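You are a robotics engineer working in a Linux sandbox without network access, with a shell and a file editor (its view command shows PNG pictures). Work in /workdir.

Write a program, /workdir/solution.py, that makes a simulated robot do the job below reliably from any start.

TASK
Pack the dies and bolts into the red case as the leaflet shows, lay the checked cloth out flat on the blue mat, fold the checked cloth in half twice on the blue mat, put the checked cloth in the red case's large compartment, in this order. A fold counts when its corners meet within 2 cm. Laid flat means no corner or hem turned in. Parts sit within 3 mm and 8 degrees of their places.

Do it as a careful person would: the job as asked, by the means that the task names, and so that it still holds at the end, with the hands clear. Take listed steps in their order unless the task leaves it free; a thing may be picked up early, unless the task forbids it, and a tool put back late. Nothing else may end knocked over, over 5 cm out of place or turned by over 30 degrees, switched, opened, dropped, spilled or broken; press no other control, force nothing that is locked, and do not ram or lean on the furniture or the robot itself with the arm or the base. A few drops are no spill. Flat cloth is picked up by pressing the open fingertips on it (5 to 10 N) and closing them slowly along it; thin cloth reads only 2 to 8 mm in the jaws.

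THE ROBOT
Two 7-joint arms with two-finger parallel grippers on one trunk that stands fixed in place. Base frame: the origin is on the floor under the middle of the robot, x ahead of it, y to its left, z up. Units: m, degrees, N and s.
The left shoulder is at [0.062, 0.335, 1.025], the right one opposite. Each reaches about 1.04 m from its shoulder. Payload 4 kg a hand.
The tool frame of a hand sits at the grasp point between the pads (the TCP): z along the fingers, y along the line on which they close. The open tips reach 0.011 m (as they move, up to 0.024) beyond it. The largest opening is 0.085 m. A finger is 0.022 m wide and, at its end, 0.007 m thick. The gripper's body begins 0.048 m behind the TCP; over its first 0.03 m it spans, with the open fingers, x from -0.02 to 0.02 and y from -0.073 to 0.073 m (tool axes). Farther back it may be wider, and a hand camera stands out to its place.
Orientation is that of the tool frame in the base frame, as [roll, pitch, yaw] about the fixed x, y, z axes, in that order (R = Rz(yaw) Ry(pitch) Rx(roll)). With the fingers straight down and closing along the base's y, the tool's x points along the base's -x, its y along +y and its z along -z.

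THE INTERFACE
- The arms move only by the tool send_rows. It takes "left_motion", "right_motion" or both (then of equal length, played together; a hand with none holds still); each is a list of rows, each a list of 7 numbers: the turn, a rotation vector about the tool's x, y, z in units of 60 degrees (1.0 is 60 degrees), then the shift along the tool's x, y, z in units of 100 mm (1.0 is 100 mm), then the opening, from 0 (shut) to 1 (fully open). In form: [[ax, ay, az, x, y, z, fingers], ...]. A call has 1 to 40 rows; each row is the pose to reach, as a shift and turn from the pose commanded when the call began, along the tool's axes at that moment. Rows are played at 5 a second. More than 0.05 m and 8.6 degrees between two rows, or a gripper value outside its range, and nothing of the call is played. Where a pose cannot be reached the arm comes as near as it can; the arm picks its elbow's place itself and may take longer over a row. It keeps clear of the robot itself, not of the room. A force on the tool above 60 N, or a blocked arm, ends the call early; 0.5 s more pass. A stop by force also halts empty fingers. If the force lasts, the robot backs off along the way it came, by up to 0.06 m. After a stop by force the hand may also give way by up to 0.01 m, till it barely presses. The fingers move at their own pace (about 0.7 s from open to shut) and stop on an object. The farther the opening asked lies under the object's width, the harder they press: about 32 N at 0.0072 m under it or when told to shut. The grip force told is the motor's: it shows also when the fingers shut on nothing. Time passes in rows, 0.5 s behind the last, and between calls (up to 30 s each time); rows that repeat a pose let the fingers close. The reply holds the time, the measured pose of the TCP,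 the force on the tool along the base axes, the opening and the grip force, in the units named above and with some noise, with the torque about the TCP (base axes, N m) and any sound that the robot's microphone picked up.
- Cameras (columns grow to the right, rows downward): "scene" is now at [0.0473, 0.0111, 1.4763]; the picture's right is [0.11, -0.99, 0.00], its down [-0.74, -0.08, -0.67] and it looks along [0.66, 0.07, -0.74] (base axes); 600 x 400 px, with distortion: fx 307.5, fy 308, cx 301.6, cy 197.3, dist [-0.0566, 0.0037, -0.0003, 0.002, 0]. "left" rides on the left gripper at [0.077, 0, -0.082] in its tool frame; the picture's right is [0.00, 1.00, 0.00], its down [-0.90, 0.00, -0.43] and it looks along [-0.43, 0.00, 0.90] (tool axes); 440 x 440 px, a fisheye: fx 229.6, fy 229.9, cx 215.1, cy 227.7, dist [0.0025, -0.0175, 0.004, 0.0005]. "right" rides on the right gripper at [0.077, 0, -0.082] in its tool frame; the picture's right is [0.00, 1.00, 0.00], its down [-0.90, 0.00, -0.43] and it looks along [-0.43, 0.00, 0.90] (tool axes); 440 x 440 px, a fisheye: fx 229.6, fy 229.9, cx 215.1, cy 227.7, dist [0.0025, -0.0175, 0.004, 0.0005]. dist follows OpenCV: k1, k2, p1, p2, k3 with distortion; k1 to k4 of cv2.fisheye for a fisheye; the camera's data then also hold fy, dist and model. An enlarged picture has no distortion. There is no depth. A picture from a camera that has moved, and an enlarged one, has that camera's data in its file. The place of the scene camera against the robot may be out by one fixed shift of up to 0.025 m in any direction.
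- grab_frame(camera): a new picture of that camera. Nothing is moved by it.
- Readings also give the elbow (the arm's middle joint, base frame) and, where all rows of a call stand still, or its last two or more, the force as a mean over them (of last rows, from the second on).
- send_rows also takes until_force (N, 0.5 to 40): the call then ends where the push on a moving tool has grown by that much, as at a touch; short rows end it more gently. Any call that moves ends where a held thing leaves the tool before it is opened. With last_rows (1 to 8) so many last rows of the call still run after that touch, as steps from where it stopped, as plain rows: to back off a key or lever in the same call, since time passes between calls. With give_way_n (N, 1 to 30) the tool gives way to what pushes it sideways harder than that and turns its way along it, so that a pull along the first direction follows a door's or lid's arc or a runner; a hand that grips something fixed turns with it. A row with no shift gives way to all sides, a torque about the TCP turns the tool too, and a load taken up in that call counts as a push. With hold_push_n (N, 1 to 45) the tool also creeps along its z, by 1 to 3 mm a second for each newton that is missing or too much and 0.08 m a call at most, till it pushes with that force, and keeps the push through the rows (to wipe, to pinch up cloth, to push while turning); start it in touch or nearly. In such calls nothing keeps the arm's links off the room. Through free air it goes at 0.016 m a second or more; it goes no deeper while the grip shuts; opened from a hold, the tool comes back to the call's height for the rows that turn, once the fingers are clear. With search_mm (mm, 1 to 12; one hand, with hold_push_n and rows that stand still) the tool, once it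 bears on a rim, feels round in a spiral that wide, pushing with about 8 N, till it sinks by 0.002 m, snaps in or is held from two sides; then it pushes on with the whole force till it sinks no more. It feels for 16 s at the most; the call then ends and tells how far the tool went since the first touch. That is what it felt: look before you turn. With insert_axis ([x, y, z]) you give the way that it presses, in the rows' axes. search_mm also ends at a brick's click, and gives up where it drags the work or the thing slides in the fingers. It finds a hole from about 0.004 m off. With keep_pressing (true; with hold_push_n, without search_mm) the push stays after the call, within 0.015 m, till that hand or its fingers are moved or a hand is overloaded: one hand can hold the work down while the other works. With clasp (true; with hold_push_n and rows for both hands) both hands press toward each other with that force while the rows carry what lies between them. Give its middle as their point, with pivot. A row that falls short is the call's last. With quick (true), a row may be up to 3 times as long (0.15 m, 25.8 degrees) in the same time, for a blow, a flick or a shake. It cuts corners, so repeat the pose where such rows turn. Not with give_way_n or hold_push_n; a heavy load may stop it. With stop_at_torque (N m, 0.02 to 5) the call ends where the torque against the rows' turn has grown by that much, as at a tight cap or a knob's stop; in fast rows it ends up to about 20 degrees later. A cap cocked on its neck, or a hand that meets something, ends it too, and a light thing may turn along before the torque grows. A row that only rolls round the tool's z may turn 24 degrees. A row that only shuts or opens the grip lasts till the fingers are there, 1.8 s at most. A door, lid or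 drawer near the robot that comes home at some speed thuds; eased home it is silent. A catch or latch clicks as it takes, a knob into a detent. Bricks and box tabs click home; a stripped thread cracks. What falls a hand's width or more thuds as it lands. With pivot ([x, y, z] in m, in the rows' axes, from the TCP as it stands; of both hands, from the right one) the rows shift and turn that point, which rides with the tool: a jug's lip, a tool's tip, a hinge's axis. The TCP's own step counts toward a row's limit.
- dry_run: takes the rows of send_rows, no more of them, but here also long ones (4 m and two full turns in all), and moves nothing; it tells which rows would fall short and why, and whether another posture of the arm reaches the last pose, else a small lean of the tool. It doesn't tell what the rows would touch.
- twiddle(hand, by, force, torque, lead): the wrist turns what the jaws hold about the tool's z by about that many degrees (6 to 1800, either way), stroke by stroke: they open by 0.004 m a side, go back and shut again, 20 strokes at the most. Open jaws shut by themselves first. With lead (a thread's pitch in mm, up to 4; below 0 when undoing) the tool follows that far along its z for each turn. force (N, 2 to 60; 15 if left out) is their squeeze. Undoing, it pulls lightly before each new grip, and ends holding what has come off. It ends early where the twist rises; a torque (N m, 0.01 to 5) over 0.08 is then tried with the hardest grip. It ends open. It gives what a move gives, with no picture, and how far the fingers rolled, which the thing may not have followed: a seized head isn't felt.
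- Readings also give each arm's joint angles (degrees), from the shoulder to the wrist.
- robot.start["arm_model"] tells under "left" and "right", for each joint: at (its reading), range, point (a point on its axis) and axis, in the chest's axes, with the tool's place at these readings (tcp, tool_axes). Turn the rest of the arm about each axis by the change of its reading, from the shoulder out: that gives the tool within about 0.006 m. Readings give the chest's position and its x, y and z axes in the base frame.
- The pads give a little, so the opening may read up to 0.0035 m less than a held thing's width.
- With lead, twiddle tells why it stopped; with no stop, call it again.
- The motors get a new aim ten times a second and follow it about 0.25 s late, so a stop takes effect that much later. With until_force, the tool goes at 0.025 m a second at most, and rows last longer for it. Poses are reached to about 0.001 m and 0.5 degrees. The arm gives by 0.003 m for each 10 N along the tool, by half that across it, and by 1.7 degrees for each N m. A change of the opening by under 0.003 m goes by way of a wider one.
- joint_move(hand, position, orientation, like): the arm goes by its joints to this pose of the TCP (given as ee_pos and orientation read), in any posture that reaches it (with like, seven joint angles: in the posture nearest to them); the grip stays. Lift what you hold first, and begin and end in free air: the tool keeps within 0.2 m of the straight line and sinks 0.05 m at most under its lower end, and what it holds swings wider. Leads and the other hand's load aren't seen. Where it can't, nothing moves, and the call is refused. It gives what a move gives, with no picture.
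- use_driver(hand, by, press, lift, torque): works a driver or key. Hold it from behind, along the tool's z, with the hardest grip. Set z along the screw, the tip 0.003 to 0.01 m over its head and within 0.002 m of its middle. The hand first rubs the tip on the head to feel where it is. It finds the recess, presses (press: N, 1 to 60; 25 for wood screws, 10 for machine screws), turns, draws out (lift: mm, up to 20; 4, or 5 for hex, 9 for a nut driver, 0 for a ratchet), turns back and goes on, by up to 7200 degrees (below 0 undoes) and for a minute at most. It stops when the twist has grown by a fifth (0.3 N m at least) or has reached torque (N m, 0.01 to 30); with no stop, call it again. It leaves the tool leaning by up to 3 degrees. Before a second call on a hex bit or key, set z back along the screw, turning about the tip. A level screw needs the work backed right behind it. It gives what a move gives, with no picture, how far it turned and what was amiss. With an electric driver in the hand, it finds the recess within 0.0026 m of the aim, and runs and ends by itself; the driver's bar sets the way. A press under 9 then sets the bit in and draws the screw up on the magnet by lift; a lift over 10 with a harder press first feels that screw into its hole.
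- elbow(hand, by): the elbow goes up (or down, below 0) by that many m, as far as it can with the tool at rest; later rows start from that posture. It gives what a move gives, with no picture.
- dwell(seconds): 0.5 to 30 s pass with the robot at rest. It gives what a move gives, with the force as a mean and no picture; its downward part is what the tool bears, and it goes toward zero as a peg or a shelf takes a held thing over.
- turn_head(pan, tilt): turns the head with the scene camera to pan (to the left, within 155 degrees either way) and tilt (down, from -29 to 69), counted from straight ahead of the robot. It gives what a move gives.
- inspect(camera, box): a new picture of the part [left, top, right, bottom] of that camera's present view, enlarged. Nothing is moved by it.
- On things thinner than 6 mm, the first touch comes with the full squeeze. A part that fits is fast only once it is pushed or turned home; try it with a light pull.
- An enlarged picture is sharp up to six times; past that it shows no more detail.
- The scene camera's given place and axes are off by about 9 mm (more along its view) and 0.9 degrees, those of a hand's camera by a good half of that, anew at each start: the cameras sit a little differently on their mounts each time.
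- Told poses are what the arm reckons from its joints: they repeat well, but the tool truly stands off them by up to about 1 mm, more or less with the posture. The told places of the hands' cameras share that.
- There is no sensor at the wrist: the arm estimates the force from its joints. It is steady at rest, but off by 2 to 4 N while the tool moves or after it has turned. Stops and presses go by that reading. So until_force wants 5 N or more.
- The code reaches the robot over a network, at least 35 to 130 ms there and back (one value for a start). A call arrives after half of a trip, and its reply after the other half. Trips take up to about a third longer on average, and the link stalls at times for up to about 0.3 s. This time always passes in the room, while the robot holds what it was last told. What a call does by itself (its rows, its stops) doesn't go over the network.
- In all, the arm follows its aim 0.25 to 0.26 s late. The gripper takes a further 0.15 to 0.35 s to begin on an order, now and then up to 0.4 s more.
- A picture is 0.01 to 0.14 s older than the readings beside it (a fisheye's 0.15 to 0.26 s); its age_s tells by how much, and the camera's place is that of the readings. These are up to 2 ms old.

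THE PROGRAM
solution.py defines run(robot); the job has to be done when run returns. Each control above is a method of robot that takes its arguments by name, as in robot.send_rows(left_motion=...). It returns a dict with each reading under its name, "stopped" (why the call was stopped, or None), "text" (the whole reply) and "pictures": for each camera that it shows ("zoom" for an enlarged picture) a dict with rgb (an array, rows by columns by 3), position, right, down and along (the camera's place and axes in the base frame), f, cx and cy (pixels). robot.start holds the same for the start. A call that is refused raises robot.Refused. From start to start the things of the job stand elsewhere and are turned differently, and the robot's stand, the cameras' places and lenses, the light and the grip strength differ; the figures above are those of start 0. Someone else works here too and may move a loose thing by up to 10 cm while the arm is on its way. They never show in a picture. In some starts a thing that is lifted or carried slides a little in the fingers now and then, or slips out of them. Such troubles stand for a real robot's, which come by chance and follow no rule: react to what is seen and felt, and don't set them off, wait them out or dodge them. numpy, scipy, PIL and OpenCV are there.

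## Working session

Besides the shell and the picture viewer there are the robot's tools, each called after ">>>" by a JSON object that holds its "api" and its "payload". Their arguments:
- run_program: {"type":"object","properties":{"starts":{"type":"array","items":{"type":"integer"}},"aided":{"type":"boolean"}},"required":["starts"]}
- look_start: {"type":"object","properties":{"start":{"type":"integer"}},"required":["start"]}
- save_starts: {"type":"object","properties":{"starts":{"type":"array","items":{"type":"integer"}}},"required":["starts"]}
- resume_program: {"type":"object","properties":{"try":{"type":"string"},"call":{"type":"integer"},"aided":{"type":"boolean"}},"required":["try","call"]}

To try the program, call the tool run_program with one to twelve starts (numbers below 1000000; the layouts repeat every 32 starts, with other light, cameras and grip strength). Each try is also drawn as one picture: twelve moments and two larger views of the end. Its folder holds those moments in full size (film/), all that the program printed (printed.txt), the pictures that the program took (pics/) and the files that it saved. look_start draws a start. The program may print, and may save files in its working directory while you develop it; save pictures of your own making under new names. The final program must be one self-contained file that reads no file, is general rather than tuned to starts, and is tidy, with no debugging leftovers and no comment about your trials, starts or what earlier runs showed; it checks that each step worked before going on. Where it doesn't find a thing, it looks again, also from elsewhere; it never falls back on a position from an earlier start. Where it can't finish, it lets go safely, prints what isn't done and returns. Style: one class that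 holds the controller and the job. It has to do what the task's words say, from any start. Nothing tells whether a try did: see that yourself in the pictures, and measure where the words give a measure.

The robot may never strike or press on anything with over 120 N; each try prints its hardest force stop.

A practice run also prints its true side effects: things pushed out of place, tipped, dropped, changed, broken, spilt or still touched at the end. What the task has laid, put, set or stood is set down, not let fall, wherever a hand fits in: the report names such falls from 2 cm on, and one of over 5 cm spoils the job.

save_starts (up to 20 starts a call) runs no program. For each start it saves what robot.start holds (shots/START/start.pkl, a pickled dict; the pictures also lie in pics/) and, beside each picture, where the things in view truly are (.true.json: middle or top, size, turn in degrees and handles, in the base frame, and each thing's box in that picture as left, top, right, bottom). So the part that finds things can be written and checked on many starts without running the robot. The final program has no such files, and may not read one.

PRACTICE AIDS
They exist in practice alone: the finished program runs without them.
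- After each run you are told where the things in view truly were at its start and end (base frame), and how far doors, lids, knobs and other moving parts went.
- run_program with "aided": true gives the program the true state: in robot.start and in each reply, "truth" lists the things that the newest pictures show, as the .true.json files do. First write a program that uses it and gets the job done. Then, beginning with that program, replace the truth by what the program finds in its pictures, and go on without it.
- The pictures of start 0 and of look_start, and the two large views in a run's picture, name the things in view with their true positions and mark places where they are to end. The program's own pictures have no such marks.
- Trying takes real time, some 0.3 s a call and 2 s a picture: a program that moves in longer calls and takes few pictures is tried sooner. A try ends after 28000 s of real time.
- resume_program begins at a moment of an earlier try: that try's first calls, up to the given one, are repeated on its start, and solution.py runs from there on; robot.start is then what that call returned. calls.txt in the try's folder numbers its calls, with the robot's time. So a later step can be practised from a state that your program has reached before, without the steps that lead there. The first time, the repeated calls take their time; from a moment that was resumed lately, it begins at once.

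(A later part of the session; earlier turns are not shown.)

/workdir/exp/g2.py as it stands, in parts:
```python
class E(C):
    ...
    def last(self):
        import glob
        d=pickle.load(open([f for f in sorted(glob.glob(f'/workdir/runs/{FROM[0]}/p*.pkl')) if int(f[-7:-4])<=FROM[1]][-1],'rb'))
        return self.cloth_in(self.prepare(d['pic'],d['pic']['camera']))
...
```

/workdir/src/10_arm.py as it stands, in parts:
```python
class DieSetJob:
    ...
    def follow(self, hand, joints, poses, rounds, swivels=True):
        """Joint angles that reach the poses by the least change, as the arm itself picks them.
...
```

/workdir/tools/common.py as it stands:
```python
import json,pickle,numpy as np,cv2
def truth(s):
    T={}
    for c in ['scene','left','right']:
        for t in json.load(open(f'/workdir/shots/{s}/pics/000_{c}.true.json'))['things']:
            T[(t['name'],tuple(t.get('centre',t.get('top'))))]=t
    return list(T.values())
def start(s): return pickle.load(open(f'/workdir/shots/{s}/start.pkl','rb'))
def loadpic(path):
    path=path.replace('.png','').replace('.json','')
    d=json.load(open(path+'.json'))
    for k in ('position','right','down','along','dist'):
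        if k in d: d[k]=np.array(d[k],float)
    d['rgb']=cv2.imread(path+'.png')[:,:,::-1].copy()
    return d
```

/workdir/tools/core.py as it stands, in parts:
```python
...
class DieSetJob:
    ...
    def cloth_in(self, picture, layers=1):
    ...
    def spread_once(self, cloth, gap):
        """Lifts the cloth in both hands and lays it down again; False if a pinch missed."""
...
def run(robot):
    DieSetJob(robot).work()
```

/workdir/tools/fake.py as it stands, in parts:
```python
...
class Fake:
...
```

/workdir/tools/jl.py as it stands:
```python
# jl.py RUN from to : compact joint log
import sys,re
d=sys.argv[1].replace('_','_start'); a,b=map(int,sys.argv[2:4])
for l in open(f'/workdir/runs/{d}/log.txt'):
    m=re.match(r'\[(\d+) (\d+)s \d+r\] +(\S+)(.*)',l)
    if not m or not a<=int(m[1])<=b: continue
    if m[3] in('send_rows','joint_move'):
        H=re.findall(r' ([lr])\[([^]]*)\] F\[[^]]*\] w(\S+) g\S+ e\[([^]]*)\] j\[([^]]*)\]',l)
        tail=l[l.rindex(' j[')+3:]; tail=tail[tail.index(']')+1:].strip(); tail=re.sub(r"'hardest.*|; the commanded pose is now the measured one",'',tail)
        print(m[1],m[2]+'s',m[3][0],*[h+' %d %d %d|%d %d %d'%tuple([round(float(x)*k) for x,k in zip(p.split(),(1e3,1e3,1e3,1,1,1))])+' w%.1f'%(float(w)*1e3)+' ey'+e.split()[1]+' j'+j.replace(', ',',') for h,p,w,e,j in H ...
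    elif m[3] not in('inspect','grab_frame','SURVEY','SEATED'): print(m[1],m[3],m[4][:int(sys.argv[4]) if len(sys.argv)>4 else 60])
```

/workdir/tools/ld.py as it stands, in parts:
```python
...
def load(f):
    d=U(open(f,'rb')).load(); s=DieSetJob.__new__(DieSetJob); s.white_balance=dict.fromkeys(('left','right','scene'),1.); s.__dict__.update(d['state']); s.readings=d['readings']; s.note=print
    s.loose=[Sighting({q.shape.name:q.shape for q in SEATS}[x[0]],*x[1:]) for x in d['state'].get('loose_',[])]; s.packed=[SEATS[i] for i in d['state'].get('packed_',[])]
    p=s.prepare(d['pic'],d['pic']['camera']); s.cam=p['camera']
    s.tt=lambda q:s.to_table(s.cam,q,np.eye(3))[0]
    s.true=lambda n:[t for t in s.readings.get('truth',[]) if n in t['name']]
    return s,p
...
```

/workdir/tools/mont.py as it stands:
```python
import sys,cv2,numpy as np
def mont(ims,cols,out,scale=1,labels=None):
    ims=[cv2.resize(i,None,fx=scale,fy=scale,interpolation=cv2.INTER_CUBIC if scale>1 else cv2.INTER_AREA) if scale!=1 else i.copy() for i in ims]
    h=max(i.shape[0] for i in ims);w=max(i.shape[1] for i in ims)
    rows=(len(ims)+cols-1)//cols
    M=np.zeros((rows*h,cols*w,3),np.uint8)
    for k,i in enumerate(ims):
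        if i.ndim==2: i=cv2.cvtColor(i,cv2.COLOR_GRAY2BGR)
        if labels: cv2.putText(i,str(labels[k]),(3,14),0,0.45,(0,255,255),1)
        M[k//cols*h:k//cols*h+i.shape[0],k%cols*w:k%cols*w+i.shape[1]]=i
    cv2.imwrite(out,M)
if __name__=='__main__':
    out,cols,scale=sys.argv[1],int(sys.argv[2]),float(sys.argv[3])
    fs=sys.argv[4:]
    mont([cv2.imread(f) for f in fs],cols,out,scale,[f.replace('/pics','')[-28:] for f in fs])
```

```bash
cd /workdir; cat tools/fake.py; cat tools/t2.py | head -40; cat src/90_run.py
```

```text
"""kinematics-only stand-in for the robot, to check plans offline"""
from common import *
from core import *
import time
np.set_printoptions(precision=4,suppress=True,linewidth=200)
class Fake:
    class Refused(Exception): pass
    def __init__(s,n):
        s.start=start(n); s.k=DieSetJob(s); s.r=dict(s.start); s.n=n
        m=[t for t in truth(n) if t['name']=='blue mat'][0]
        s.true=np.array([*m['top'][:2],.74,m['yaw']+90])
        for f in s.k.frame.values(): f[:]=s.true
        s.k.table_ends=[-9,.443]; s.k.readings=s.r; s.worst=1;s.worst2=1; s.t=0; s.swings=0; s.short=0; s.bad=[]
    def setq(s,h,q,gap=None):
        k=s.k;_,_,p,A=k.chain(h,q[None]);T=Rotation.from_euler('z',s.true[3],degrees=True).as_matrix()
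        s.r[h+'_joint angles']=q.tolist();s.r[h+'_ee_pos']=(T@p[0]+s.true[:3]).tolist();s.r[h+'_orientation']=Rotation.from_matrix(T@A[0]).as_euler('xyz',degrees=True).tolist()
        if gap is not None:k.gap[h]=gap;s.r[h+'_gripper_width']=max(gap,.0028)
        b=k.arm_balls(h,q[None],k.pose(h)[None]);o=k.other(h)
        s.worst=min(s.worst,k.room_clearance(b)[0],.443-.075-b[0,-6,1]);s.flip=getattr(s,'flip',0)+int(min(q[1],q[5])<0);s.worst2=min(s.worst2,k.arms_clearance(b,k.arm_balls(o,k.joints(o)[None],k.pose(o)[None]))[0])
    def joint_move(s,hand,position,orientation,like):
        s.t+=np.abs(s.k.joints(hand)-like).max()/20+.8;s.swings+=1
        for q in np.linspace(s.k.joints(hand),like,20): s.setq(hand,q)
        return dict(s.r,stopped=None,text="")
    def send_rows(s,left_motion=None,right_motion=None,**kw):
        M={h:np.array(m) for h,m in(('left',left_motion),('right',right_motion)) if m}
        P={h:s.k.pose(h) for h in M};s.t+=.6
        for h,m in M.items():
            mm=np.vstack([np.zeros(7),m]);R=Rotation.from_rotvec(mm[:,:3]*60,degrees=True)
            lim=3 if kw.get('quick') else 1
            assert length(np.diff(mm[:,3:6],axis=0)).max()<=.5*lim and np.degrees((R[:-1].inv()*R[1:]).magnitude()).max()<=8.6*lim
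        for i in range(len(next(iter(M.values())))):
            dt=.2
            for h,m in M.items():
                A=tool_axes(P[h]);e=Rotation.from_matrix(A@Rotation.from_rotvec(m[i,:3]*60,degrees=True).as_matrix()).as_euler('xyz',degrees=True)
                q,ok=s.k.follow(h,s.k.joints(h)[None],np.array([[*(P[h][:3]+A@m[i,3:6]*.1),e[2],-e[1],e[0]-180,0]]),5)
                s.short+=not ok[0]
                if not ok[0]: s.bad.append((h,i,q[0].round(),s.k.pose(h).round(2)))
                dt=max(dt,np.abs(q[0]-s.k.joints(h)).max()/35);s.setq(h,q[0],m[i,6]*OPEN)
            s.t+=dt
        return dict(s.r,stopped=None,text="")
    def grab_frame(s,camera): return dict(pictures=s.start['pictures'])
if __name__=='__main__':
  for n in range(32):
    f=Fake(n);j=DieSetJob(f);t=time.time()
    P=list(j.first_pictures.values());ok=j.find_mat(P);j.find_table_ends(P);e=j.frame['left']-f.true;ends=np.array(j.table_ends)
    def cal(h,v): j.frame[h]=f.true.copy()
    j.calibrate=cal;ft=j.find_table_ends;j.find_table_ends=lambda p:ft(p) if len(p)==3 else 0
    vp=j.viewpoint
    def vv(*a):
        p=vp(*a)
        if n in(0,1,3):print('   ',a[0],p)
        return p
    j.viewpoint=vv
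    j.find_workplace()
    print(n,ok,e,ends,'room %.3f arms %.3f t %.0f swings %d short %d cpu %.1f'%(f.worst,f.worst2,f.t,f.swings,f.short,time.time()-t),[j.rest[h][[0,1,3]] for h in HANDS] if n in(0,1,3,5,24) else '')
from t1 import *
import sys
def synth(j,c,size,ang=0):
    g=level_grid((0,0),MAP_HALF,MAP_STEP); m=(np.abs(turned(g-c,-ang))<np.divide(size,2)).all(-1)
    rgb=np.where(m[...,None],np.float32([180,175,155]),np.float32(MAT_COLOUR)); col=j.colours; j.colours=lambda *a:rgb
    r=j.cloth_in(None); j.colours=col; return r
def bench(n):
    f,j=ready(n); j.case=np.array([-.005,-.305,0,0]); j.packer=j.nearest_hand(j.in_case((.09,0))); j.is_stowed=lambda:True; notes=[]
    j.note=lambda *a:notes.append('%s%s'%(a[0],[float(x) for x in a[1:]])) if a[0]=='TIGHT' else 0
    def do(w,fn,*a,look=True):
        f.worst=f.worst2=1; f.flip=0; t,sw,sh,c=f.t,f.swings,f.short,time.time(); notes.clear()
        try:
            h=j.near_hand; look and j.take_turn(h,j.viewpoint(h,np.zeros(2),.17,.36,-j.outward(h,np.zeros(2)))); r=fn(*a)
            if r is False: notes.append('False')
        except RuntimeError as e: notes.append('<<%s>>'%e); j.retreat()
        print(w,'%ds'%(f.t-t),*['room%d'%(1e3*f.worst)]*int(f.worst<.003),*['arms%d'%(1e3*f.worst2)]*int(f.worst2<.003),*['sw%d'%(f.swings-sw)]*(f.swings>sw),*['short']*(f.short>sh),*['flip']*(f.flip>0),*notes,end='; ',flush=True)
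    return f,j,do
for n in map(int,sys.argv[1:] if __name__=='__main__' else []):
    f,j,do=bench(n); S=CLOTH_SIDE; print('\n',n,end=': ')
    do('aside',j.trail_out,np.array([.14,.28]),np.array([.11,-.1]),-90); do('trail',j.trail_out,np.array([.14,.28]))
    do('spread',j.spread_once,synth(j,(0,0),(.25,.25),10),.03)
    c=synth(j,(-.01,.01),(S,S),5)
    for how in j.smoothings(c): do('sm%s'%(how[1]*1e3).round(),j.smooth,c,*how)
    do('fold1',j.fold_by_crease,synth(j,(-.01,.02),(S,S),5)); do('fold2',j.turn_over,synth(j,(-.068,0),(S/2,S),1)); do('stow',j.stow_cloth,synth(j,(-.068,-.066),(S/2,S/2),1))
    do('out',j.trail_out,np.array([-.068,-.305])); do('end',j.retreat,look=False)

    # ------------------------------------------------------------------ the job

    def retreat(self):
        """Sets down whatever the hands hold, and takes them out of the way."""
        holding = {hand: self.pose(hand) for hand in HANDS if self.has_hold(hand)}
        if holding:
            self.move({hand: [changed(pose, UP * (0.008 - fingertips(pose)[Z]))]
                       for hand, pose in holding.items()}, until_force=8)
            self.let_go(holding, 0.012)
        for hand in [*self.rest] * 2:
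            with contextlib.suppress(RuntimeError, self.robot.Refused):
                self.travel({hand: self.rest[hand]})

    def attempt(self, step):
        """Does a step, starting over after troubles; returns the last one if it never gets through."""
        for _ in range(7):
            try:
                return step()
            except (RuntimeError, self.robot.Refused) as error:
                trouble = error
                self.note("TROUBLE", error)
            self.retreat()
        return trouble

    def work(self):
        steps = {"finding the mat": self.find_workplace,
                 "packing the dies and bolts": self.pack_parts,
                 "spreading, folding and stowing the cloth": self.put_cloth_away}
        for index, step in enumerate(steps.values()):
            if trouble := self.attempt(step):
                print(f"Stopped because {trouble}.  Not done: {'; '.join(list(steps)[index:])}.")
                return
        self.retreat()
        print("The parts are packed, and the cloth lies folded in the case.")


def run(robot):
    DieSetJob(robot).work()
```

```bash
cd /workdir; cat > tools/rp.py <<'E'
"""replay a step from a saved picture state on the kinematic fake: rp.py 052_277 111"""
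from ld import *
from fake import Fake
def replay(run,n):
    r,st=run.split('_'); s,p=load(f'/workdir/runs/{r}_start{st}/p{n:03d}.pkl')
    f=Fake.__new__(Fake); f.k=s; f.r=s.readings; f.true=s.frame['left']; f.worst=f.worst2=1; f.t=0; f.swings=0; f.short=0; f.bad=[]
    s.frame['right']=s.frame['left']; s.robot=f
    return s,p,f
E
cat > tools/t41.py <<'E'
from rp import *
s,p,f=replay(sys.argv[1],int(sys.argv[2]))
c=s.cloth_in(p)
sw=s.sweep; last={}
def sweep(hand,joints,path):
    r=sw(hand,joints,path); J=[];j=joints
    for pose in path:
        j,ok=s.follow(hand,j,np.tile(pose,(len(j),1)),3); J.append(j)
    last[hand]=(np.array(J),r[1],np.array(path)); return r
s.sweep=sweep
def note(*a):
    print(*a)
    if a[0]=='TIGHT':
        for h,(J,m,path) in last.items():
            b=m.min(0).argmax(); i=m[:,b].argmin()
            print('  ',h,m.min(0).round(3),'best',b,'at',i,len(J),J[i,b].round(),path[i].round(2))
s.note=note
try: s.spread_once(c,.03)
except RuntimeError as e: print(e)
print(s.arm_model['left']['range'])
E
cd tools; python3 t41.py 052_277 111; grep -n "inspect" ../runs/052_start312/log.txt | awk -F'[][ ]' '{printf $2" "}'; echo;  grep -n "inspect" ../runs/052_start290/log.txt | awk -F'[][ ]' '{printf $2" "}'; echo;  grep -n "inspect" ../runs/052_start237/log.txt | awk -F'[][ ]' '{printf $2" "}'; echo;  grep -n "inspect" ../runs/052_start235/log.txt | awk -F'[][ ]' '{printf $2" "}'
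```

```text
PAIR 0.8258490497076968 216.87400360189025 90 [array([-0.112 ,  0.0489]), array([-0.153, -0.032])] [array([-24.2319, -18.    ]), array([-9.2319, 42.    ])]
CARRY [[-24, 24, 0], [-7, 24, -12], [26, 12, -36]] [[-24, -12, 36], [-7, 12, 36], [26, 36, 0]]
TIGHT -0.033 0
   left [ 0.004 -0.004  0.004  0.004  0.004  0.004  0.004  0.004] best 0 at 0 25 [23. 66. -4. 47.  3. 86. -2.] [ -0.11   0.03   0.04 -24.23 -18.     0.     0.  ]
   right [ 0.004 -0.003 -0.001  0.002  0.004  0.004  0.004  0.004] best 0 at 0 25 [  58.   52.    2.   99.   77.   38. -133.] [-0.17 -0.02  0.04 -9.23 42.    0.    0.  ]
TIGHT -0.033 0
   left [0.004 0.004 0.004 0.004 0.004 0.004 0.004 0.004] best 0 at 0 14 [23. 66. -4. 47.  3. 86. -2.] [ -0.11   0.03   0.04 -24.23 -18.     0.     0.  ]
   right [ 0.004 -0.003 -0.001  0.002  0.004  0.004  0.004  0.004] best 0 at 0 14 [  58.   52.    2.   99.   77.   38. -133.] [-0.17 -0.02  0.04 -9.23 42.    0.    0.  ]
TIGHT -0.03 0
   left [0.004 0.004 0.004 0.004 0.004 0.004 0.004 0.004] best 0 at 0 8 [23. 66. -4. 47.  3. 86. -2.] [ -0.11   0.03   0.04 -24.23 -18.     0.     0.  ]
   right [ 0.004 -0.001  0.003  0.004  0.004  0.004  0.004  0.004] best 0 at 0 8 [  58.   52.    2.   99.   77.   38. -133.] [-0.17 -0.02  0.04 -9.23 42.    0.    0.  ]
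TIGHT -0.03 0
   left [0.004 0.004 0.004 0.004 0.004 0.004 0.004 0.004] best 0 at 0 4 [21. 54. -5. 53.  4. 77. -0.] [ -0.07   0.03   0.13 -24.23  -4.     0.     0.  ]
   right [0.004 0.003 0.004 0.004 0.004 0.004 0.004 0.004] best 0 at 0 4 [ 28.  42. -21.  89.  49.  36. -89.] [ -0.11  -0.02   0.13 -14.23  24.    12.     0.  ]
there is no room for the arms
[[-175.0, 175.0], [-126.0, 126.0], [-175.0, 175.0], [2.0, 145.0], [-175.0, 175.0], [-117.0, 117.0], [-175.0, 175.0]]
27 29 35 37 43 45 47 54 60 66 73 82 88 94 106 112 118 125 131 137 148 154 160 166 
26 28 34 36 43 49 55 73 75 77 79 86 88 90 92 99 105 111 118 124 130 132 134 136 143 150 156 
24 26 33 42 48 54 65 74 82 88 97 106 112 118 131 133 135 137 144 150 
21 23 30 36 46 66 68 70 72 79 88 94 103 109 118 124 130 136 145 151 
```

```bash
cd /workdir/tools; for a in "052_312 94" "052_290 55" "052_237 118" "052_237 150" "052_235 46"; do echo == $a; python3 t41.py $a | grep -v '^\[\[-175' | cut -c1-200 | head -7; done
```

```text
== 052_312 94
PAIR 0.6816396266938157 217.3835998644922 90 [array([-0.077 ,  0.0662]), array([-0.1428, -0.037 ])] [array([-39.4,  12. ]), array([305.6, -18. ])]
CARRY [[-39, 12, 12], [-26, 24, 0], [-12, 24, 0]] [[291, -24, 24], [304, -24, 36], [318, -12, 48]]
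SPAN 0.2646282597933476 [0.0028, 0.0028]
CARRY [[-12, 36, 0], [-12, 36, 0], [-12, 24, 0], [-12, -12, 0], [-12, -12, 0]] [[318, 12, 48], [318, 0, 48], [318, 0, 36], [333, -12, 0], [333, -12, 0]]
UNDO
== 052_290 55
PAIR 0.2690453398116789 265.49279158566816 90 [array([-0.0476,  0.007 ]), array([ 0.0736, -0.011 ])] [array([262.2938,  12.    ]), array([82.2938, 48.    ])]
CARRY [[262, 0, 12], [243, -12, 12], [223, -12, 12], [203, -12, 12], [184, -24, 12]] [[82, 36, 0], [63, 36, 12], [43, 36, 12], [23, 36, 12], [4, 48, 12]]
SPAN 0.2649271675611105 [0.0028, 0.0028]
CARRY [[184, -12, -12], [184, -24, 0], [184, -24, -12], [184, -24, 0], [184, -24, 0]] [[4, 24, 0], [4, 24, 0], [4, 24, 0], [4, 24, 0], [4, 24, 0]]
UNDO
== 052_237 118
PAIR 0.9721451663724688 336.16916476240715 90 [array([-0.086 ,  0.0805]), array([0.0965, 0.0939])] [array([269.8393,  12.    ]), array([419.8393,  48.    ])]
CARRY [[270, 0, 12], [246, -12, 0], [222, -24, 12], [198, -24, 12], [174, -24, 0]] [[420, 36, 0], [396, 24, 12], [372, 24, 0], [348, 24, 0], [324, 12, 0]]
SPAN 0.26497737996568943 [0.0028, 0.0028]
CARRY [[174, -12, -12], [174, -12, 0], [174, -24, -12], [174, -24, -12], [174, -24, -12]] [[324, 12, 0], [324, 24, 0], [324, 12, 0], [324, 12, 12], [324, 24, 12]]
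== 052_237 150
PAIR 0.8786832878635952 241.85882463011177 90 [array([-0.107 , -0.0073]), array([ 0.0086, -0.0221])] [array([262.4911,  18.    ]), array([82.4911, 42.    ])]
CARRY [[262, 12, 12], [243, 0, 12], [223, -24, 24], [203, -24, 12], [183, -24, 12]] [[82, 36, 0], [78, 24, 0], [43, 24, 12], [38, 36, 12], [18, 36, 12]]
SPAN 0.2649315603854347 [0.0028, 0.0028]
CARRY [[183, -12, -12], [183, -24, 0], [183, -24, -12], [183, -24, 0], [183, -24, 0]] [[3, 24, 0], [3, 24, 0], [3, 24, 0], [3, 24, 0], [3, 24, 0]]
== 052_235 46
PAIR 0.42069906595409273 140.1785425574681 90 [array([-0.0643,  0.003 ]), array([-0.128 , -0.0719])] [array([-41.1412,  18.    ]), array([288.8588, -24.    ])]
CARRY [[-41, 24, -12], [-25, 24, -12], [-8, 24, -12]] [[289, 0, 12], [305, 0, 12], [322, 0, 12]]
SPAN 0.26460381101760555 [0.0028, 0.0028]
CARRY [[-8, 12, 12], [-8, 36, 12], [-8, 12, 0], [-8, 12, 0], [-8, 24, 0]] [[322, 12, 0], [322, 24, 0], [322, 24, 0], [322, 12, 12], [322, 24, 12]]
TIGHT -0.038 0
   left [-0.046 -0.046 -0.046 -0.046 -0.046 -0.046 -0.049 -0.046] best 0 at 8 21 [  45.   20.    2.  137.   90.   30. -123.] [-0.26  0.13  0.15 -7.87 36.   12.    0.  ]
   right [0.004 0.004 0.004 0.004 0.004 0.004 0.004 0.004] best 0 at 0 21 [ 26.  24.   1.  77.  -7.  68. -60.] [ -0.16  -0.14   0.31 -37.87   0.    12.     0.  ]
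```

```bash
cd /workdir/tools; python3 jl.py 052_312 95 99 330; echo; python3 jl.py 052_290 56 62 330; echo; python3 jl.py 052_237 119 123 330;  echo; python3 jl.py 052_237 151 156 330
```

```text
95 274s j l -60 0 264|0 11 0 w85.2 ey0.01 j40,38,42,69,-25,71,0 
96 280s s l -92 67 32|-39 30 0 w40.0 ey0.24 j-11,46,-18,110,-76,7,115 r -131 -42 29|-55 -18 0 w40.0 ey-0.27 j35,66,4,48,-24,68,-78 
97 283s s l -97 53 30|-39 30 1 w2.4 ey0.29 j-20,51,-35,112,-74,-8,117 r -117 -30 29|-54 -18 0 w3.6 ey-0.27 j35,70,5,40,-23,73,-80 
98 284s s l -100 50 36|-39 30 0 w2.4 ey0.26 j-16,48,-28,112,-79,-2,119 r -117 -30 37|-54 -18 0 w3.2 ey-0.27 j35,69,5,40,-23,73,-80 
98 PINCH  True [0.0024, 0.0032]
98 CARRY  [[-39, 12, 12], [-15, 24, 0]] [[291, -24, 24], [315, -12, 48]]
98 TIGHT  -0.038 0
98 TIGHT  -0.038 0
98 TIGHT  -0.038 0
98 TIGHT  -0.038 0
98 TROUBLE  there is no room for the arms
99 285s s l -100 50 34|-39 30 0 w2.4 ey0.27 j-17,49,-30,112,-77,-4,118 r -117 -30 34|-54 -18 0 w3.2 ey-0.27 j35,69,5,40,-23,73,-80 

56 158s j r -323 -512 199|0 0 0 w85.2 ey-0.41 j-12,12,12,115,-3,53,26 
57 163s s l -39 14 31|-98 24 0 w40.1 ey0.25 j4,63,-18,62,-10,54,91 r 64 -37 24|82 60 1 w40.1 ey-0.45 j-7,88,-49,44,-15,47,97 
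58 166s s l -18 8 31|-98 24 0 w3.1 ey0.24 j5,65,-18,56,-9,58,90 r 51 -24 25|83 60 -2 w6.7 ey-0.45 j-7,87,-50,50,-15,42,99 
59 168s s l -19 8 36|-97 24 0 w2.9 ey0.24 j5,65,-18,55,-9,59,90 r 46 -22 28|83 60 -1 w2.9 ey-0.45 j-7,86,-50,51,-15,42,98 
59 PINCH  True [0.0029, 0.0029]
59 CARRY  [[262, 0, 24], [240, 12, 12], [218, -12, 24], [195, -12, 12], [158, -24, 24]] [[82, 36, 0], [60, 24, 12], [38, 36, 12], [15, 36, 24], [-7, 36, 12]]
59 TIGHT  -0.04 0
60 173s s l -124 24 308|-124 8 14 w2.9 ey0.24 j11,28,-14,72,-4,68,101 r -68 -30 308|56 26 12 w2.9 ey-0.34 j11,43,-24,52,-7,71,33 
60 TIGHT  -0.04 0
61 176s s l -146 35 308|-160 -12 14 w2.9 ey0.25 j10,22,-21,84,8,58,130 r -128 -43 309|20 36 22 w2.9 ey-0.37 j8,22,-23,95,-19,28,14 
61 TIGHT  -0.04 0
62 178s s l -152 38 309|-181 -17 17 w2.9 ey0.28 j-2,20,-30,90,1,50,159 r -153 -40 308|6 36 18 w2.9 ey-0.32 j41,16,7,101,-5,23,-19 
62 TIGHT  -0.04 0
62 TROUBLE  there is no room for the arms

119 360s s l -82 85 30|-90 18 0 w40.3 ey0.33 j-8,58,-33,80,14,44,70 r 77 66 24|75 60 0 w39.9 ey-0.38 j3,88,-50,44,-15,32,90 
120 363s s l -63 81 30|-90 18 0 w2.1 ey0.32 j-7,60,-33,75,14,48,71 r 69 82 24|76 60 -2 w2.3 ey-0.37 j4,88,-51,46,-15,29,90 
121 364s s l -62 82 36|-90 18 0 w2.1 ey0.32 j-7,59,-33,75,14,48,71 r 64 84 27|75 60 0 w2.3 ey-0.37 j4,87,-50,47,-15,29,89 
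121 PINCH  True [0.0021, 0.0023]
121 CARRY  [[270, 0, 12], [249, 0, 12], [229, -24, 12], [208, -24, 12], [188, -24, 12], [152, -24, 12]] [[435, 36, 0], [414, 24, 0], [394, 24, 0], [373, 24, 0], [353, 24, 0], [332, 24, 0]]
121 TIGHT  -0.261 0
121 TIGHT  -0.211 0
122 370s s l -162 32 308|-126 -18 12 w2.1 ey0.23 j17,25,-31,82,34,70,73 r -50 -41 306|39 24 0 w2.3 ey-0.29 j24,36,-9,61,2,60,8 
122 TIGHT  -0.211 0
123 373s s l -162 68 307|-164 -24 12 w2.1 ey0.28 j-3,16,-39,98,26,47,120 r -136 -62 305|-8 24 0 w2.3 ey-0.24 j50,29,12,74,14,62,-52 
123 TIGHT  -0.211 0
123 TIGHT  -0.1 0
123 TROUBLE  there is no room for the arms

151 464s s l -100 7 32|-97 30 0 w34.9 ey0.32 j-7,61,-35,79,1,43,85 r 2 -41 29|82 42 0 w35.3 ey-0.43 j-4,73,-43,63,0,37,76 
152 467s s l -84 0 30|-98 30 0 w8.8 ey0.31 j-6,63,-35,74,1,46,86 r -12 -34 29|83 42 -1 w2.1 ey-0.43 j-4,72,-43,66,0,34,76 
153 468s s l -83 1 37|-97 30 0 w2.1 ey0.31 j-6,62,-35,74,1,46,85 r -16 -33 36|83 42 0 w2.1 ey-0.43 j-4,72,-43,67,0,35,75 
153 PINCH  True [0.0021, 0.0021]
153 CARRY  [[262, 0, 24], [241, 0, 12], [220, 0, 12], [199, -12, 12], [163, -24, 24]] [[82, 36, 0], [61, 36, 12], [40, 36, 12], [34, 36, 12], [-2, 36, 12]]
153 TIGHT  -0.04 0
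154 473s s l -124 18 307|-119 0 12 w2.1 ey0.24 j11,30,-25,71,14,70,83 r -62 -31 308|61 36 12 w2.1 ey-0.39 j0,44,-38,61,-6,59,43 
154 TIGHT  -0.041 0
155 475s s l -151 35 308|-161 -12 12 w2.1 ey0.27 j2,24,-36,83,19,61,122 r -132 -44 307|34 36 12 w2.1 ey-0.38 j7,24,-28,92,-8,32,15 
155 TIGHT  -0.04 0
156 477s s l -156 41 310|-181 -19 19 w2.1 ey0.32 j-17,22,-50,93,10,48,153 r -156 -38 308|13 36 12 w2.1 ey-0.32 j37,17,-1,98,6,27,-24 
156 TIGHT  -0.04 0
156 TROUBLE  there is no room for the arms
```

```bash
cd /workdir/tools; python3 f1.py 052 | cut -c1-250; python3 f1.py 051 | cut -c1-250; cat f1.py | head -30; diff <(sed -n '/def plan_scoop/,/def top_corner/p' ../exp/src_051b/40_cloth.py) <(sed -n '/def plan_scoop/,/def top_corner/p' ../src/40_cloth.py); grep -n "def plan_scoop" -A32 ../runs/051_*/solution.py 2>/dev/null | head -5
```

```text
259 106 turn-89 p 18.0 12.0 [2.0, 1.7] [[12, 36], [12, 0]] side 264,252 off 148,-139 top-bot L 24,264,7 R 18,255,-1 botx -132,-133
        F2 [2.7]  right 0 0 1 -1 rel. to lowest: -6,13,3 1,-4,12 -1,3,6 1,8,3
262 76 turn4 p 12.0 12.0 [2.0, 2.0] [[12, 0], [12, 0]] side 256,258 off -9,-2 top-bot L -4,4,0 R 0,16,12 botx -129,-130
        F2 [2.7]  left 0 12 0.4 -1 rel. to lowest: 1,2,3 -4,18,8 2,-20,6 -2,-7,10
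277 84 turn4 p 12.0 12.0 [2.0, 2.0] [[12, 0], [12, 0]] side 261,253 off 5,-3 top-bot L 1,-4,9 R 0,-3,5 botx -128,-127
        F2 [4.0]  left 0 12 0.4 -1 rel. to lowest: -1,0,3 -5,3,3 22,-37,3 0,-12,15
277 155 turn4 p 12.0 12.0 [2.0, 2.0] [[12, 0], [12, 0]] side 258,257 off -3,0 top-bot L -4,-5,1 R 8,-5,8 botx -128,-124
        F2 [2.0]  left 0 12 0.4 -1 rel. to lowest: 0,2,4 -1,3,9 13,-15,4 10,15,24
281 151 turn0 p 12.0 12.0 [1.7, 1.7] [[12, 0], [12, 0]] side 264,256 off -3,-3 top-bot L 2,2,0 R -1,6,0 botx -131,-131
        F2 [2.5]  left 0 18 0.7 -1 rel. to lowest: -6,-2,3 -7,-8,3 -15,-47,3 -24,-41,3
300 110 turn2 p 12.0 12.0 [2.0, 2.0] [[12, 0], [12, 0]] side 252,264 off 2,3 top-bot L 1,-9,5 R 1,-1,0 botx -129,-132
        F2 [2.3]  left 0 12 0.4 -1 rel. to lowest: 0,1,3 -1,2,4 2,-11,3 -3,-8,13
128 365 turn-1 p 12.0 12.0 [1.9, 1.7] [[12, 0], [12, 0]] side 254,248 off 5,0 top-bot L -1,-21,-1 R 10,-28,-4 botx -129,-127
        F2 [3.1]  left 0 12 0.4 -1 rel. to lowest: -7,-13,12 4,-47,3 8,-57,27 0,-47,17
129 291 turn93 p 12.0 24.0 [1.9, 1.6] [[12, 0], [24, -36]] side 249,259 off -154,149 top-bot L 5,-250,-12 R 26,-266,0 botx -123,-132
        F2 [2.4]  left 0 0 1 -1 rel. to lowest: 6,-268,13 26,-265,3 11,-262,3 18,-260,4
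131 206 turn-91 p 18.0 12.0 [1.6, 1.6] [[12, 36], [12, 0]] side 265,248 off 152,-138 top-bot L 38,262,0 R 13,256,-1 botx -132,-130
        F2 [7.2]  right 0 0 1 -1 rel. to lowest: -5,7,3 -2,-15,5 24,10,19 -1,-3,3
131 316 turn-92 p 18.0 12.0 [1.6, 1.6] [[12, 36], [12, 0]] side 264,252 off 142,-142 top-bot L 14,266,1 R 19,258,-4 botx -125,-133
        F2 [2.8]  right 0 0 1 -1 rel. to lowest: -4,10,4 5,-6,21 -4,10,12 4,2,3
133 241 turn-96 p 30.0 12.0 [1.6, 1.2] [[24, 36], [12, 0]] side 255,260 off 142,-148 top-bot L 16,259,2 R 12,259,-1 botx -126,-132
133 273 turn-95 p 30.0 12.0 [1.6, 1.6] [[24, 36], [12, 0]] side 257,255 off 140,-142 top-bot L 8,264,3 R 7,257,-7 botx -124,-130
        F2 [2.8]  right 0 0 1 -1 rel. to lowest: -2,8,6 -10,0,12 -11,6,12 4,10,4
133 462 turn-89 p 30.0 12.0 [1.6, 1.6] [[24, 36], [12, 0]] side 259,255 off 147,-138 top-bot L 18,265,2 R 18,256,-3 botx -132,-128
135 327 turn-1 p -12.0 12.0 [1.9, 1.9] [[-12, 0], [12, 0]] side 253,265 off 4,-4 top-bot L 5,-10,10 R -1,-1,1 botx -131,-132
        F2 [2.4]  left 0 6 0.4 -1 rel. to lowest: 0,2,3 -4,7,3 3,1,7 -1,13,14
138 291 turn-1 p 12.0 12.0 [1.5, 1.5] [[12, 0], [12, 0]] side 253,262 off 0,2 top-bot L 27,22,-6 R -4,26,8 botx -127,-126
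        F2 [2.7]  left 0 6 0.4 -1 rel. to lowest: 0,0,4 -7,25,6 4,27,9 -6,18,3
138 439 turn0 p 12.0 12.0 [2.0, 1.5] [[12, 0], [12, 0]] side 254,249 off 5,0 top-bot L 4,-25,11 R 20,-30,-6 botx -126,-129
142 362 turn-1 p 12.0 12.0 [1.6, 1.6] [[12, 0], [12, 0]] side 265,248 off 0,-2 top-bot L 1,-1,2 R 5,-2,8 botx -130,-131
        F2 [2.4]  left 0 6 0.4 -1 rel. to lowest: 0,0,3 2,4,7 -2,-8,13 -4,7,14
144 387 turn0 p 12.0 12.0 [1.9, 0.4]  side 262,257 off 2,4 top-bot L -230,13,-2 R -232,5,0 botx 110,113
144 403 turn0 p 12.0 12.0 [1.9, 1.6] [[12, 0], [12, 0]] side 260,262 off 2,1 top-bot L 0,8,8 R 7,3,2 botx -130,-128
        F2 [2.4]  left 0 12 0.4 -1 rel. to lowest: 2,2,3 2,12,4 1,-3,3 -7,14,5
144 481 turn5 p 12.0 12.0 [1.9, 1.9] [[12, 0], [12, 0]] side 259,260 off 1,1 top-bot L -5,-4,1 R 1,-5,0 botx -127,-133
        F2 [2.4]  left 0 6 0.4 -1 rel. to lowest: 2,1,3 -2,2,5 -2,1,20 -1,13,18
144 555 turn9 p 12.0 12.0 [1.9, 1.9] [[12, 0], [12, 0]] side 259,255 off 5,2 top-bot L 1,-3,11 R -3,-3,2 botx -129,-127
146 269 turn4 p 12.0 12.0 [1.5, 2.1] [[12, 0], [12, 0]] side 255,266 off -2,2 top-bot L 18,15,1 R 0,12,6 botx -130,-134
        F2 [1.5]  left 0 6 0.4 -1 rel. to lowest: 0,-1,3 -1,14,8 8,31,12 -25,187,3
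146 375 turn-2 p 12.0 12.0 [2.1, 1.5] [[12, 0], [12, 0]] side 262,249 off 2,0 top-bot L -2,-5,1 R -3,0,3 botx -131,-128
        F2 [2.5]  left 0 6 0.4 -1 rel. to lowest: -2,4,12 -7,7,11 -7,-1,13 -7,11,14
152 383 turn-3 p 12.0 24.0 [1.5, 1.5] [[12, 0], [24, 0]] side 259,263 off 3,0 top-bot L 2,-7,-2 R -2,-8,2 botx -123,-130
        F2 [2.9]  left 0 0 0.7 -1 rel. to lowest: 0,1,4 -1,-8,6 3,-10,9 -2,6,11
152 467 turn3 p 12.0 12.0 [2.0, 2.0] [[12, 0], [24, 0]] side 263,264 off 3,3 top-bot L 0,-5,1 R -3,4,-1 botx -131,-129
        F2 [2.4]  left 0 0 0.7 -1 rel. to lowest: 1,5,7 -5,12,4 -5,25,23 2,21,28
152 544 turn0 p 12.0 12.0 [2.0, 2.0] [[12, 0], [24, 0]] side 251,260 off 0,5 top-bot L 1,7,0 R -2,11,3 botx -129,-128
import sys,re,glob,numpy as np,ast
N=r'-?\d*\.?\d+(?:e-?\d+)?'
for r in sys.argv[1:]:
 for d in sorted(glob.glob(f'/workdir/runs/{r}_*')):
    st=d.split('start')[1]; C=None; f=None
    for l in open(d+'/log.txt'):
        m=re.match(r'\[(\d+) (\d+)s (\d+)r\] (\S*)(.*)',l)
        if not m: continue
        n,t,real,k,r=m.groups()
        if k=='FOLD': f=[float(x) for x in re.findall(N,r)]; C0=C; W='';car=''
        if k=='TURN': f='T'; C0=C
        if f and k=='PINCH': W=[round(float(x)*1e3,1) for x in re.findall(N,r)]
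        if f and k=='SCOOP': car=r
        if f and k=='CARRY': car=[x[-1][1:] for x in ast.literal_eval(r.strip().replace(']] [[',']],[['))]
        if k=='CLOTH':
            C=np.array(ast.literal_eval(r[r.index('[['):r.index(']]')+2]))*1000
            I=lambda v:','.join('%d'%x for x in v)
            if f=='T':
                print('        F2',W,car,'rel. to lowest:',*[I(C[i]-C0[far[1]]*(1,1,0)) for i in(far[1],near[1],near[0],far[0])])
            elif f:
                o=np.argsort(C0[:,0]); near=o[:2][np.argsort(-C0[o[:2],1])]; far=o[2:][np.argsort(-C0[o[2:],1])]
                P=np.array(f[2:6]).reshape(2,2)*1000
                off=[(np.linalg.norm(C0[far[i],:2]-P[i])-np.linalg.norm(C0[near[i],:2]-P[i])) for i in(0,1)]
                print(st,n,'turn%d'%f[1],'p',f[7],f[9],W,car,'side',I([np.linalg.norm(C0[far[i]]-C0[near[i]]) for i in(0,1)]),'off',I(off),'top-bot L',I(C[near[0]]-C[far[0]]),'R',I(C[near[1]]-C[far[1]]),'botx',I(C[far,0]))
            f=None
1c1
<     def plan_scoop(self, edge, inward, points, leans):
---
>     def plan_scoop(self, edge, inward, tilt, points, leans):
10,11c10,11
<             way = np.vstack([touching(spot, heading, first, SCOOP_TILT * side, SCOOP_GAP),
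<                              touching(points, heading, np.linspace(first, last, len(points)), side * ease * leans, 0)])
---
>             way = np.vstack([touching(spot, heading, first, tilt * side, SCOOP_GAP),
>                              touching(points, heading, np.linspace(first, last, len(points)), side * ease * leans, self.nip)])
24,25c24,25
<         points = edge + HEM * ahead + np.outer(shares, goal - edge - 2 * HEM * ahead - (0.002, 0))
<         hand, way = self.plan_scoop(edge, bearing(ahead), at_height(points, heights), leans)
---
>         points = edge + HEM * ahead + np.outer(shares, goal - edge - 2 * HEM * ahead + (0.001, 0))
>         hand, way = self.plan_scoop(edge, bearing(ahead), 2.5, at_height(points, heights), leans)
../runs/051_start128/solution.py:1860:    def plan_scoop(self, edge, inward, points, leans):
../runs/051_start128/solution.py-1861-        """A hand and its poses to scoop up all layers at an edge and take them through points.
../runs/051_start128/solution.py-1862-
../runs/051_start128/solution.py-1863-        One fingertip stands flat on the cloth, the other on the mat beside it.  The leans tilt
../runs/051_start128/solution.py-1864-        the hand about the edge, its wrist toward the cloth's side."""
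```

```bash
cd /workdir/tools; cat tv.py; for s in 262 277 281 300 259; do echo $s; grep -E "TURN|inspect|STOW" ../runs/052_start$s/log.txt | awk -F'[][ ]' '{printf $2($0~/TURN/?"T":$0~/STOW/?"S":"")" "}'; echo; done
```

```text
# tv.py cols half_mm scale run_start:n[@x,y],... top views with true corners
import sys; from ld import *
ims=[];lab=[]; cols=int(sys.argv[1]); half=int(sys.argv[2])/1000; k=float(sys.argv[3])
for a in sys.argv[4:]:
    r,_,ix=a.partition(':'); d=f'/workdir/runs/{r.replace("_","_start")}'
    for n in ix.split(','):
        f=[f for f in sorted(glob.glob(d+'/p*.pkl')) if int(f[-7:-4])<=int(n)][-1]; s,p=load(f); t=s.true('checked cloth')[0]
        c=s.tt(t['centre'])[:2]; im=top(s,p,c,half,.001/k,.005)
        for i,q in enumerate(t['own_corners']):
            q=s.tt(q); u=((c+half-q[:2])*1000*k)[::-1].round().astype(int); cv2.circle(im,tuple(u),2,[(0,255,0),(0,255,255),(255,0,255),(255,255,0)][i],-1)
            if t['lies_open']>.4: cv2.putText(im,'%d'%(q[2]*1000),tuple((u*.8+len(im)*.1).astype(int)),0,.4,(0,0,0),1)
        ims.append(im); lab.append(r[4:]+' '+f[-7:-4])
mont(ims,cols,'/workdir/view/a.png',1,lab)
262
25 27 34 46 56 62 68 76 76T 87 92 94 103 112 118 124 134 140 146 157 163 169 
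277
24 26 33 43 53 59 65 75 84 84T 95 100 102 111 123 136 146 155 155T 166 168 
281
22 24 31 40 51 57 63 69 75 85 91 97 103 109 119 125 131 141 151 151T 162 167 169 178 
300
24 26 33 39 49 56 66 72 78 84 90 96 102 110 110T 121 126 126S 133 133S 135 137 144 150 156 165 174 
259
28 30 37 47 58 64 70 76 86 92 98 106 106T 117 117S 124 124S 126 128 135 144 153 
```

```bash
cd /workdir/tools; python3 tv.py 3 100 2 052_262:87 052_277:95,166 052_281:162 052_300:121 052_259:117; python3 jl.py 052_277 85 94 150;  python3 jl.py 052_281 152 161 150
```

```text
85 261s s l -74 110 28|0 0 -2 w52.4 ey0.2 j12,54,-4,76,1,50,-16 r -314 -515 200|0 0 0 w85.1 ey-0.47 j-47,16,-31,113,10,55,11 
86 264s s l -70 87 27|0 0 -2 w6.4 ey0.19 j15,55,-3,73,1,51,-18 
87 265s s l -74 83 29|0 0 -2 w4.0 ey0.18 j15,54,-3,74,1,52,-18 
87 PINCH  True [0.004]
88 268s s l -75 -98 39|0 9 14 w3.5 ey0.01 j43,67,8,44,10,72,-45 
89 272s s l -76 -134 80|0 9 14 w17.6 ey-0. j45,69,8,31,9,83,-45 
89 IRON  4
90 275s s l -94 -86 36|-35 0 0 w5.5 ey0.09 j30,62,-7,56,7,63,-2 r -314 -514 199|0 0 0 w85.1 ey-0.47 j-46,15,-31,113,10,54,10 
91 277s s l -119 -123 37|-35 0 0 w5.5 ey0.07 j34,62,-7,55,7,63,-6 
92 279s s l -120 -123 29|-35 0 0 w5.5 ey0.07 j34,62,-7,55,7,63,-6 
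93 280s s l -121 -123 66|-35 0 0 w5.5 ey0.07 j34,60,-7,54,7,67,-6 
94 283s s l -58 -6 264|6 11 0 w85.1 ey0.14 j30,41,4,55,4,75,-34 r -315 -514 200|0 0 0 w85.1 ey-0.47 j-47,15,-31,113,10,54,11 
152 467s s l -75 108 28|0 0 -3 w52.1 ey0.21 j12,54,-5,76,2,50,-16 r -326 -528 200|0 0 0 w85.1 ey-0.47 j-48,14,-30,114,9,54,14 
153 470s s l -70 87 28|-1 1 -2 w2.5 ey0.19 j14,54,-5,74,2,50,-18 
154 471s s l -75 83 29|-1 0 -3 w2.5 ey0.19 j14,54,-5,74,2,51,-18 
154 PINCH  True [0.0025]
155 474s s l -80 -101 38|0 14 25 w2.5 ey-0.03 j49,73,12,34,15,82,-50 
156 477s s l -80 -137 78|0 14 25 w16.5 ey-0.04 j49,80,13,11,14,98,-47 
156 IRON  4
156 TIGHT  -0.038 1
157 480s s l -96 -84 36|-36 0 0 w5.3 ey0.09 j30,62,-8,56,8,64,-2 r -326 -528 200|0 0 0 w85.1 ey-0.47 j-49,14,-30,114,8,54,16 
158 482s s l -122 -121 38|-36 0 0 w5.3 ey0.07 j34,61,-8,56,8,63,-6 
159 484s s l -122 -122 29|-36 0 0 w4.8 ey0.07 j34,62,-8,56,8,62,-6 
160 484s s l -123 -122 63|-36 0 0 w5.3 ey0.07 j34,60,-8,55,7,66,-6 
161 487s s l -60 -8 266|6 11 0 w85.1 ey0.14 j30,41,4,55,4,75,-35 r -326 -528 200|0 0 0 w85.1 ey-0.47 j-48,14,-29,114,9,54,14 
```

View /workdir/view/a.png

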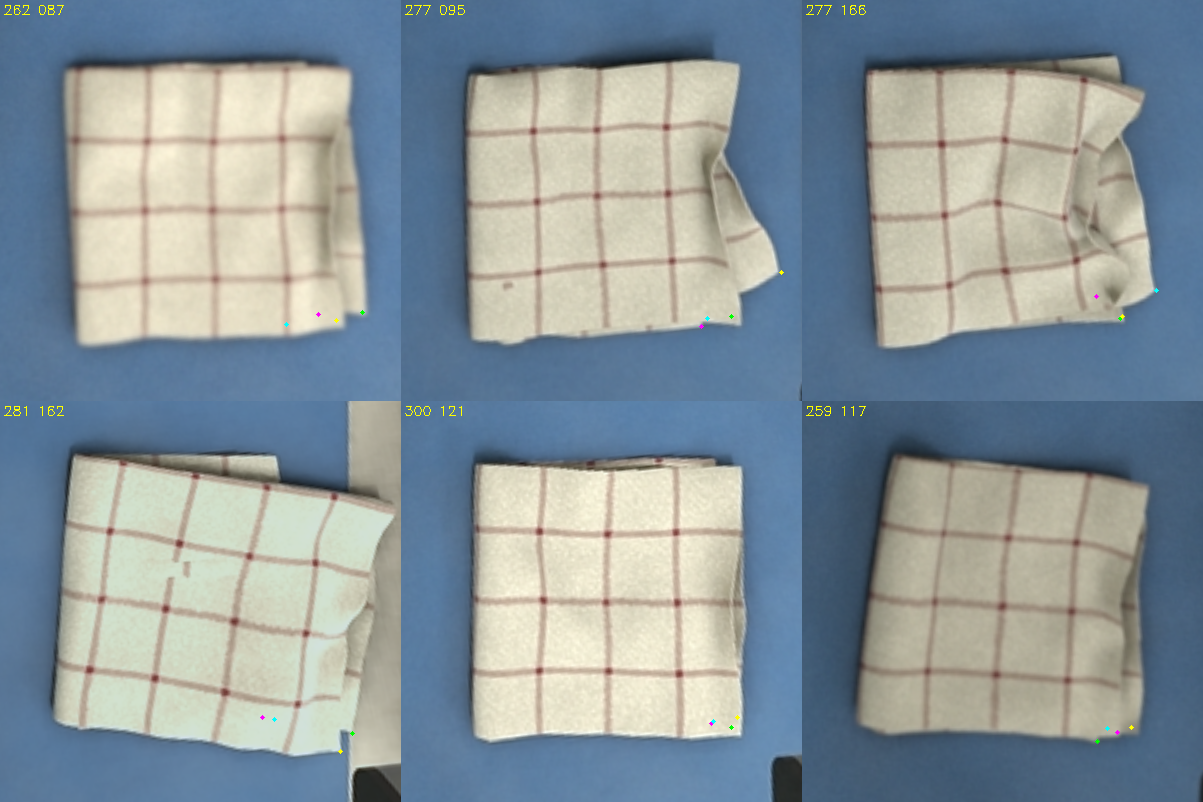

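```bash
cd /workdir; grep -nE "^(HEM|SCOOP)" exp/src_051b/00_head.py exp/src_050/00_head.py; ls exp; for d in runs/*; do n=$(grep -c -i "STOW" $d/log.txt 2>/dev/null); [ "${n:-0}" -gt 0 ] && echo -n "${d#runs/}:$n "; done | sed 's/_start/_/g'; echo; grep -l -i "stow" exp/*.py
```

```text
exp/src_051b/00_head.py:96:SCOOP_GAP = 0.052
exp/src_051b/00_head.py:97:SCOOP_PUSH = 14
exp/src_051b/00_head.py:98:SCOOP_TILT = 2.5
exp/src_051b/00_head.py:100:HEM = 0.042
exp/src_050/00_head.py:93:SCOOP_GAP = 0.052
exp/src_050/00_head.py:94:SCOOP_PUSH = 14
exp/src_050/00_head.py:95:SCOOP_TILT = 2.5
exp/src_050/00_head.py:97:HEM = 0.042
40_cloth_031.py.txt
40_cloth_032.py.txt
base.py
dev.py
e1.py
e10.py
e11.py
e12.py
e13.py
e2.py
e3.py
e4.py
e5.py
e6.py
e7.py
e8.py
e9.py
eb.py
f1.py
f2.py
fingers.txt
g0.py
g1.py
g2.py
g3.py
p1.py
src_050
src_051b
w1.py
x.py
030_50:1 031_69:1 031_71:1 031_74:1 031_84:1 031_88:1 032_108:1 032_111:1 032_115:1 032_117:1 034_111:1 042_111:1 045_111:1 046_111:1 047_111:1 048_111:1 049_111:6 050_111:1 051_129:2 051_131:2 051_133:2 051_135:2 051_142:2 051_144:2 051_146:2 051_152:2 052_259:2 052_300:2 
exp/f1.py
exp/g0.py
exp/g1.py
exp/w1.py
exp/x.py
```

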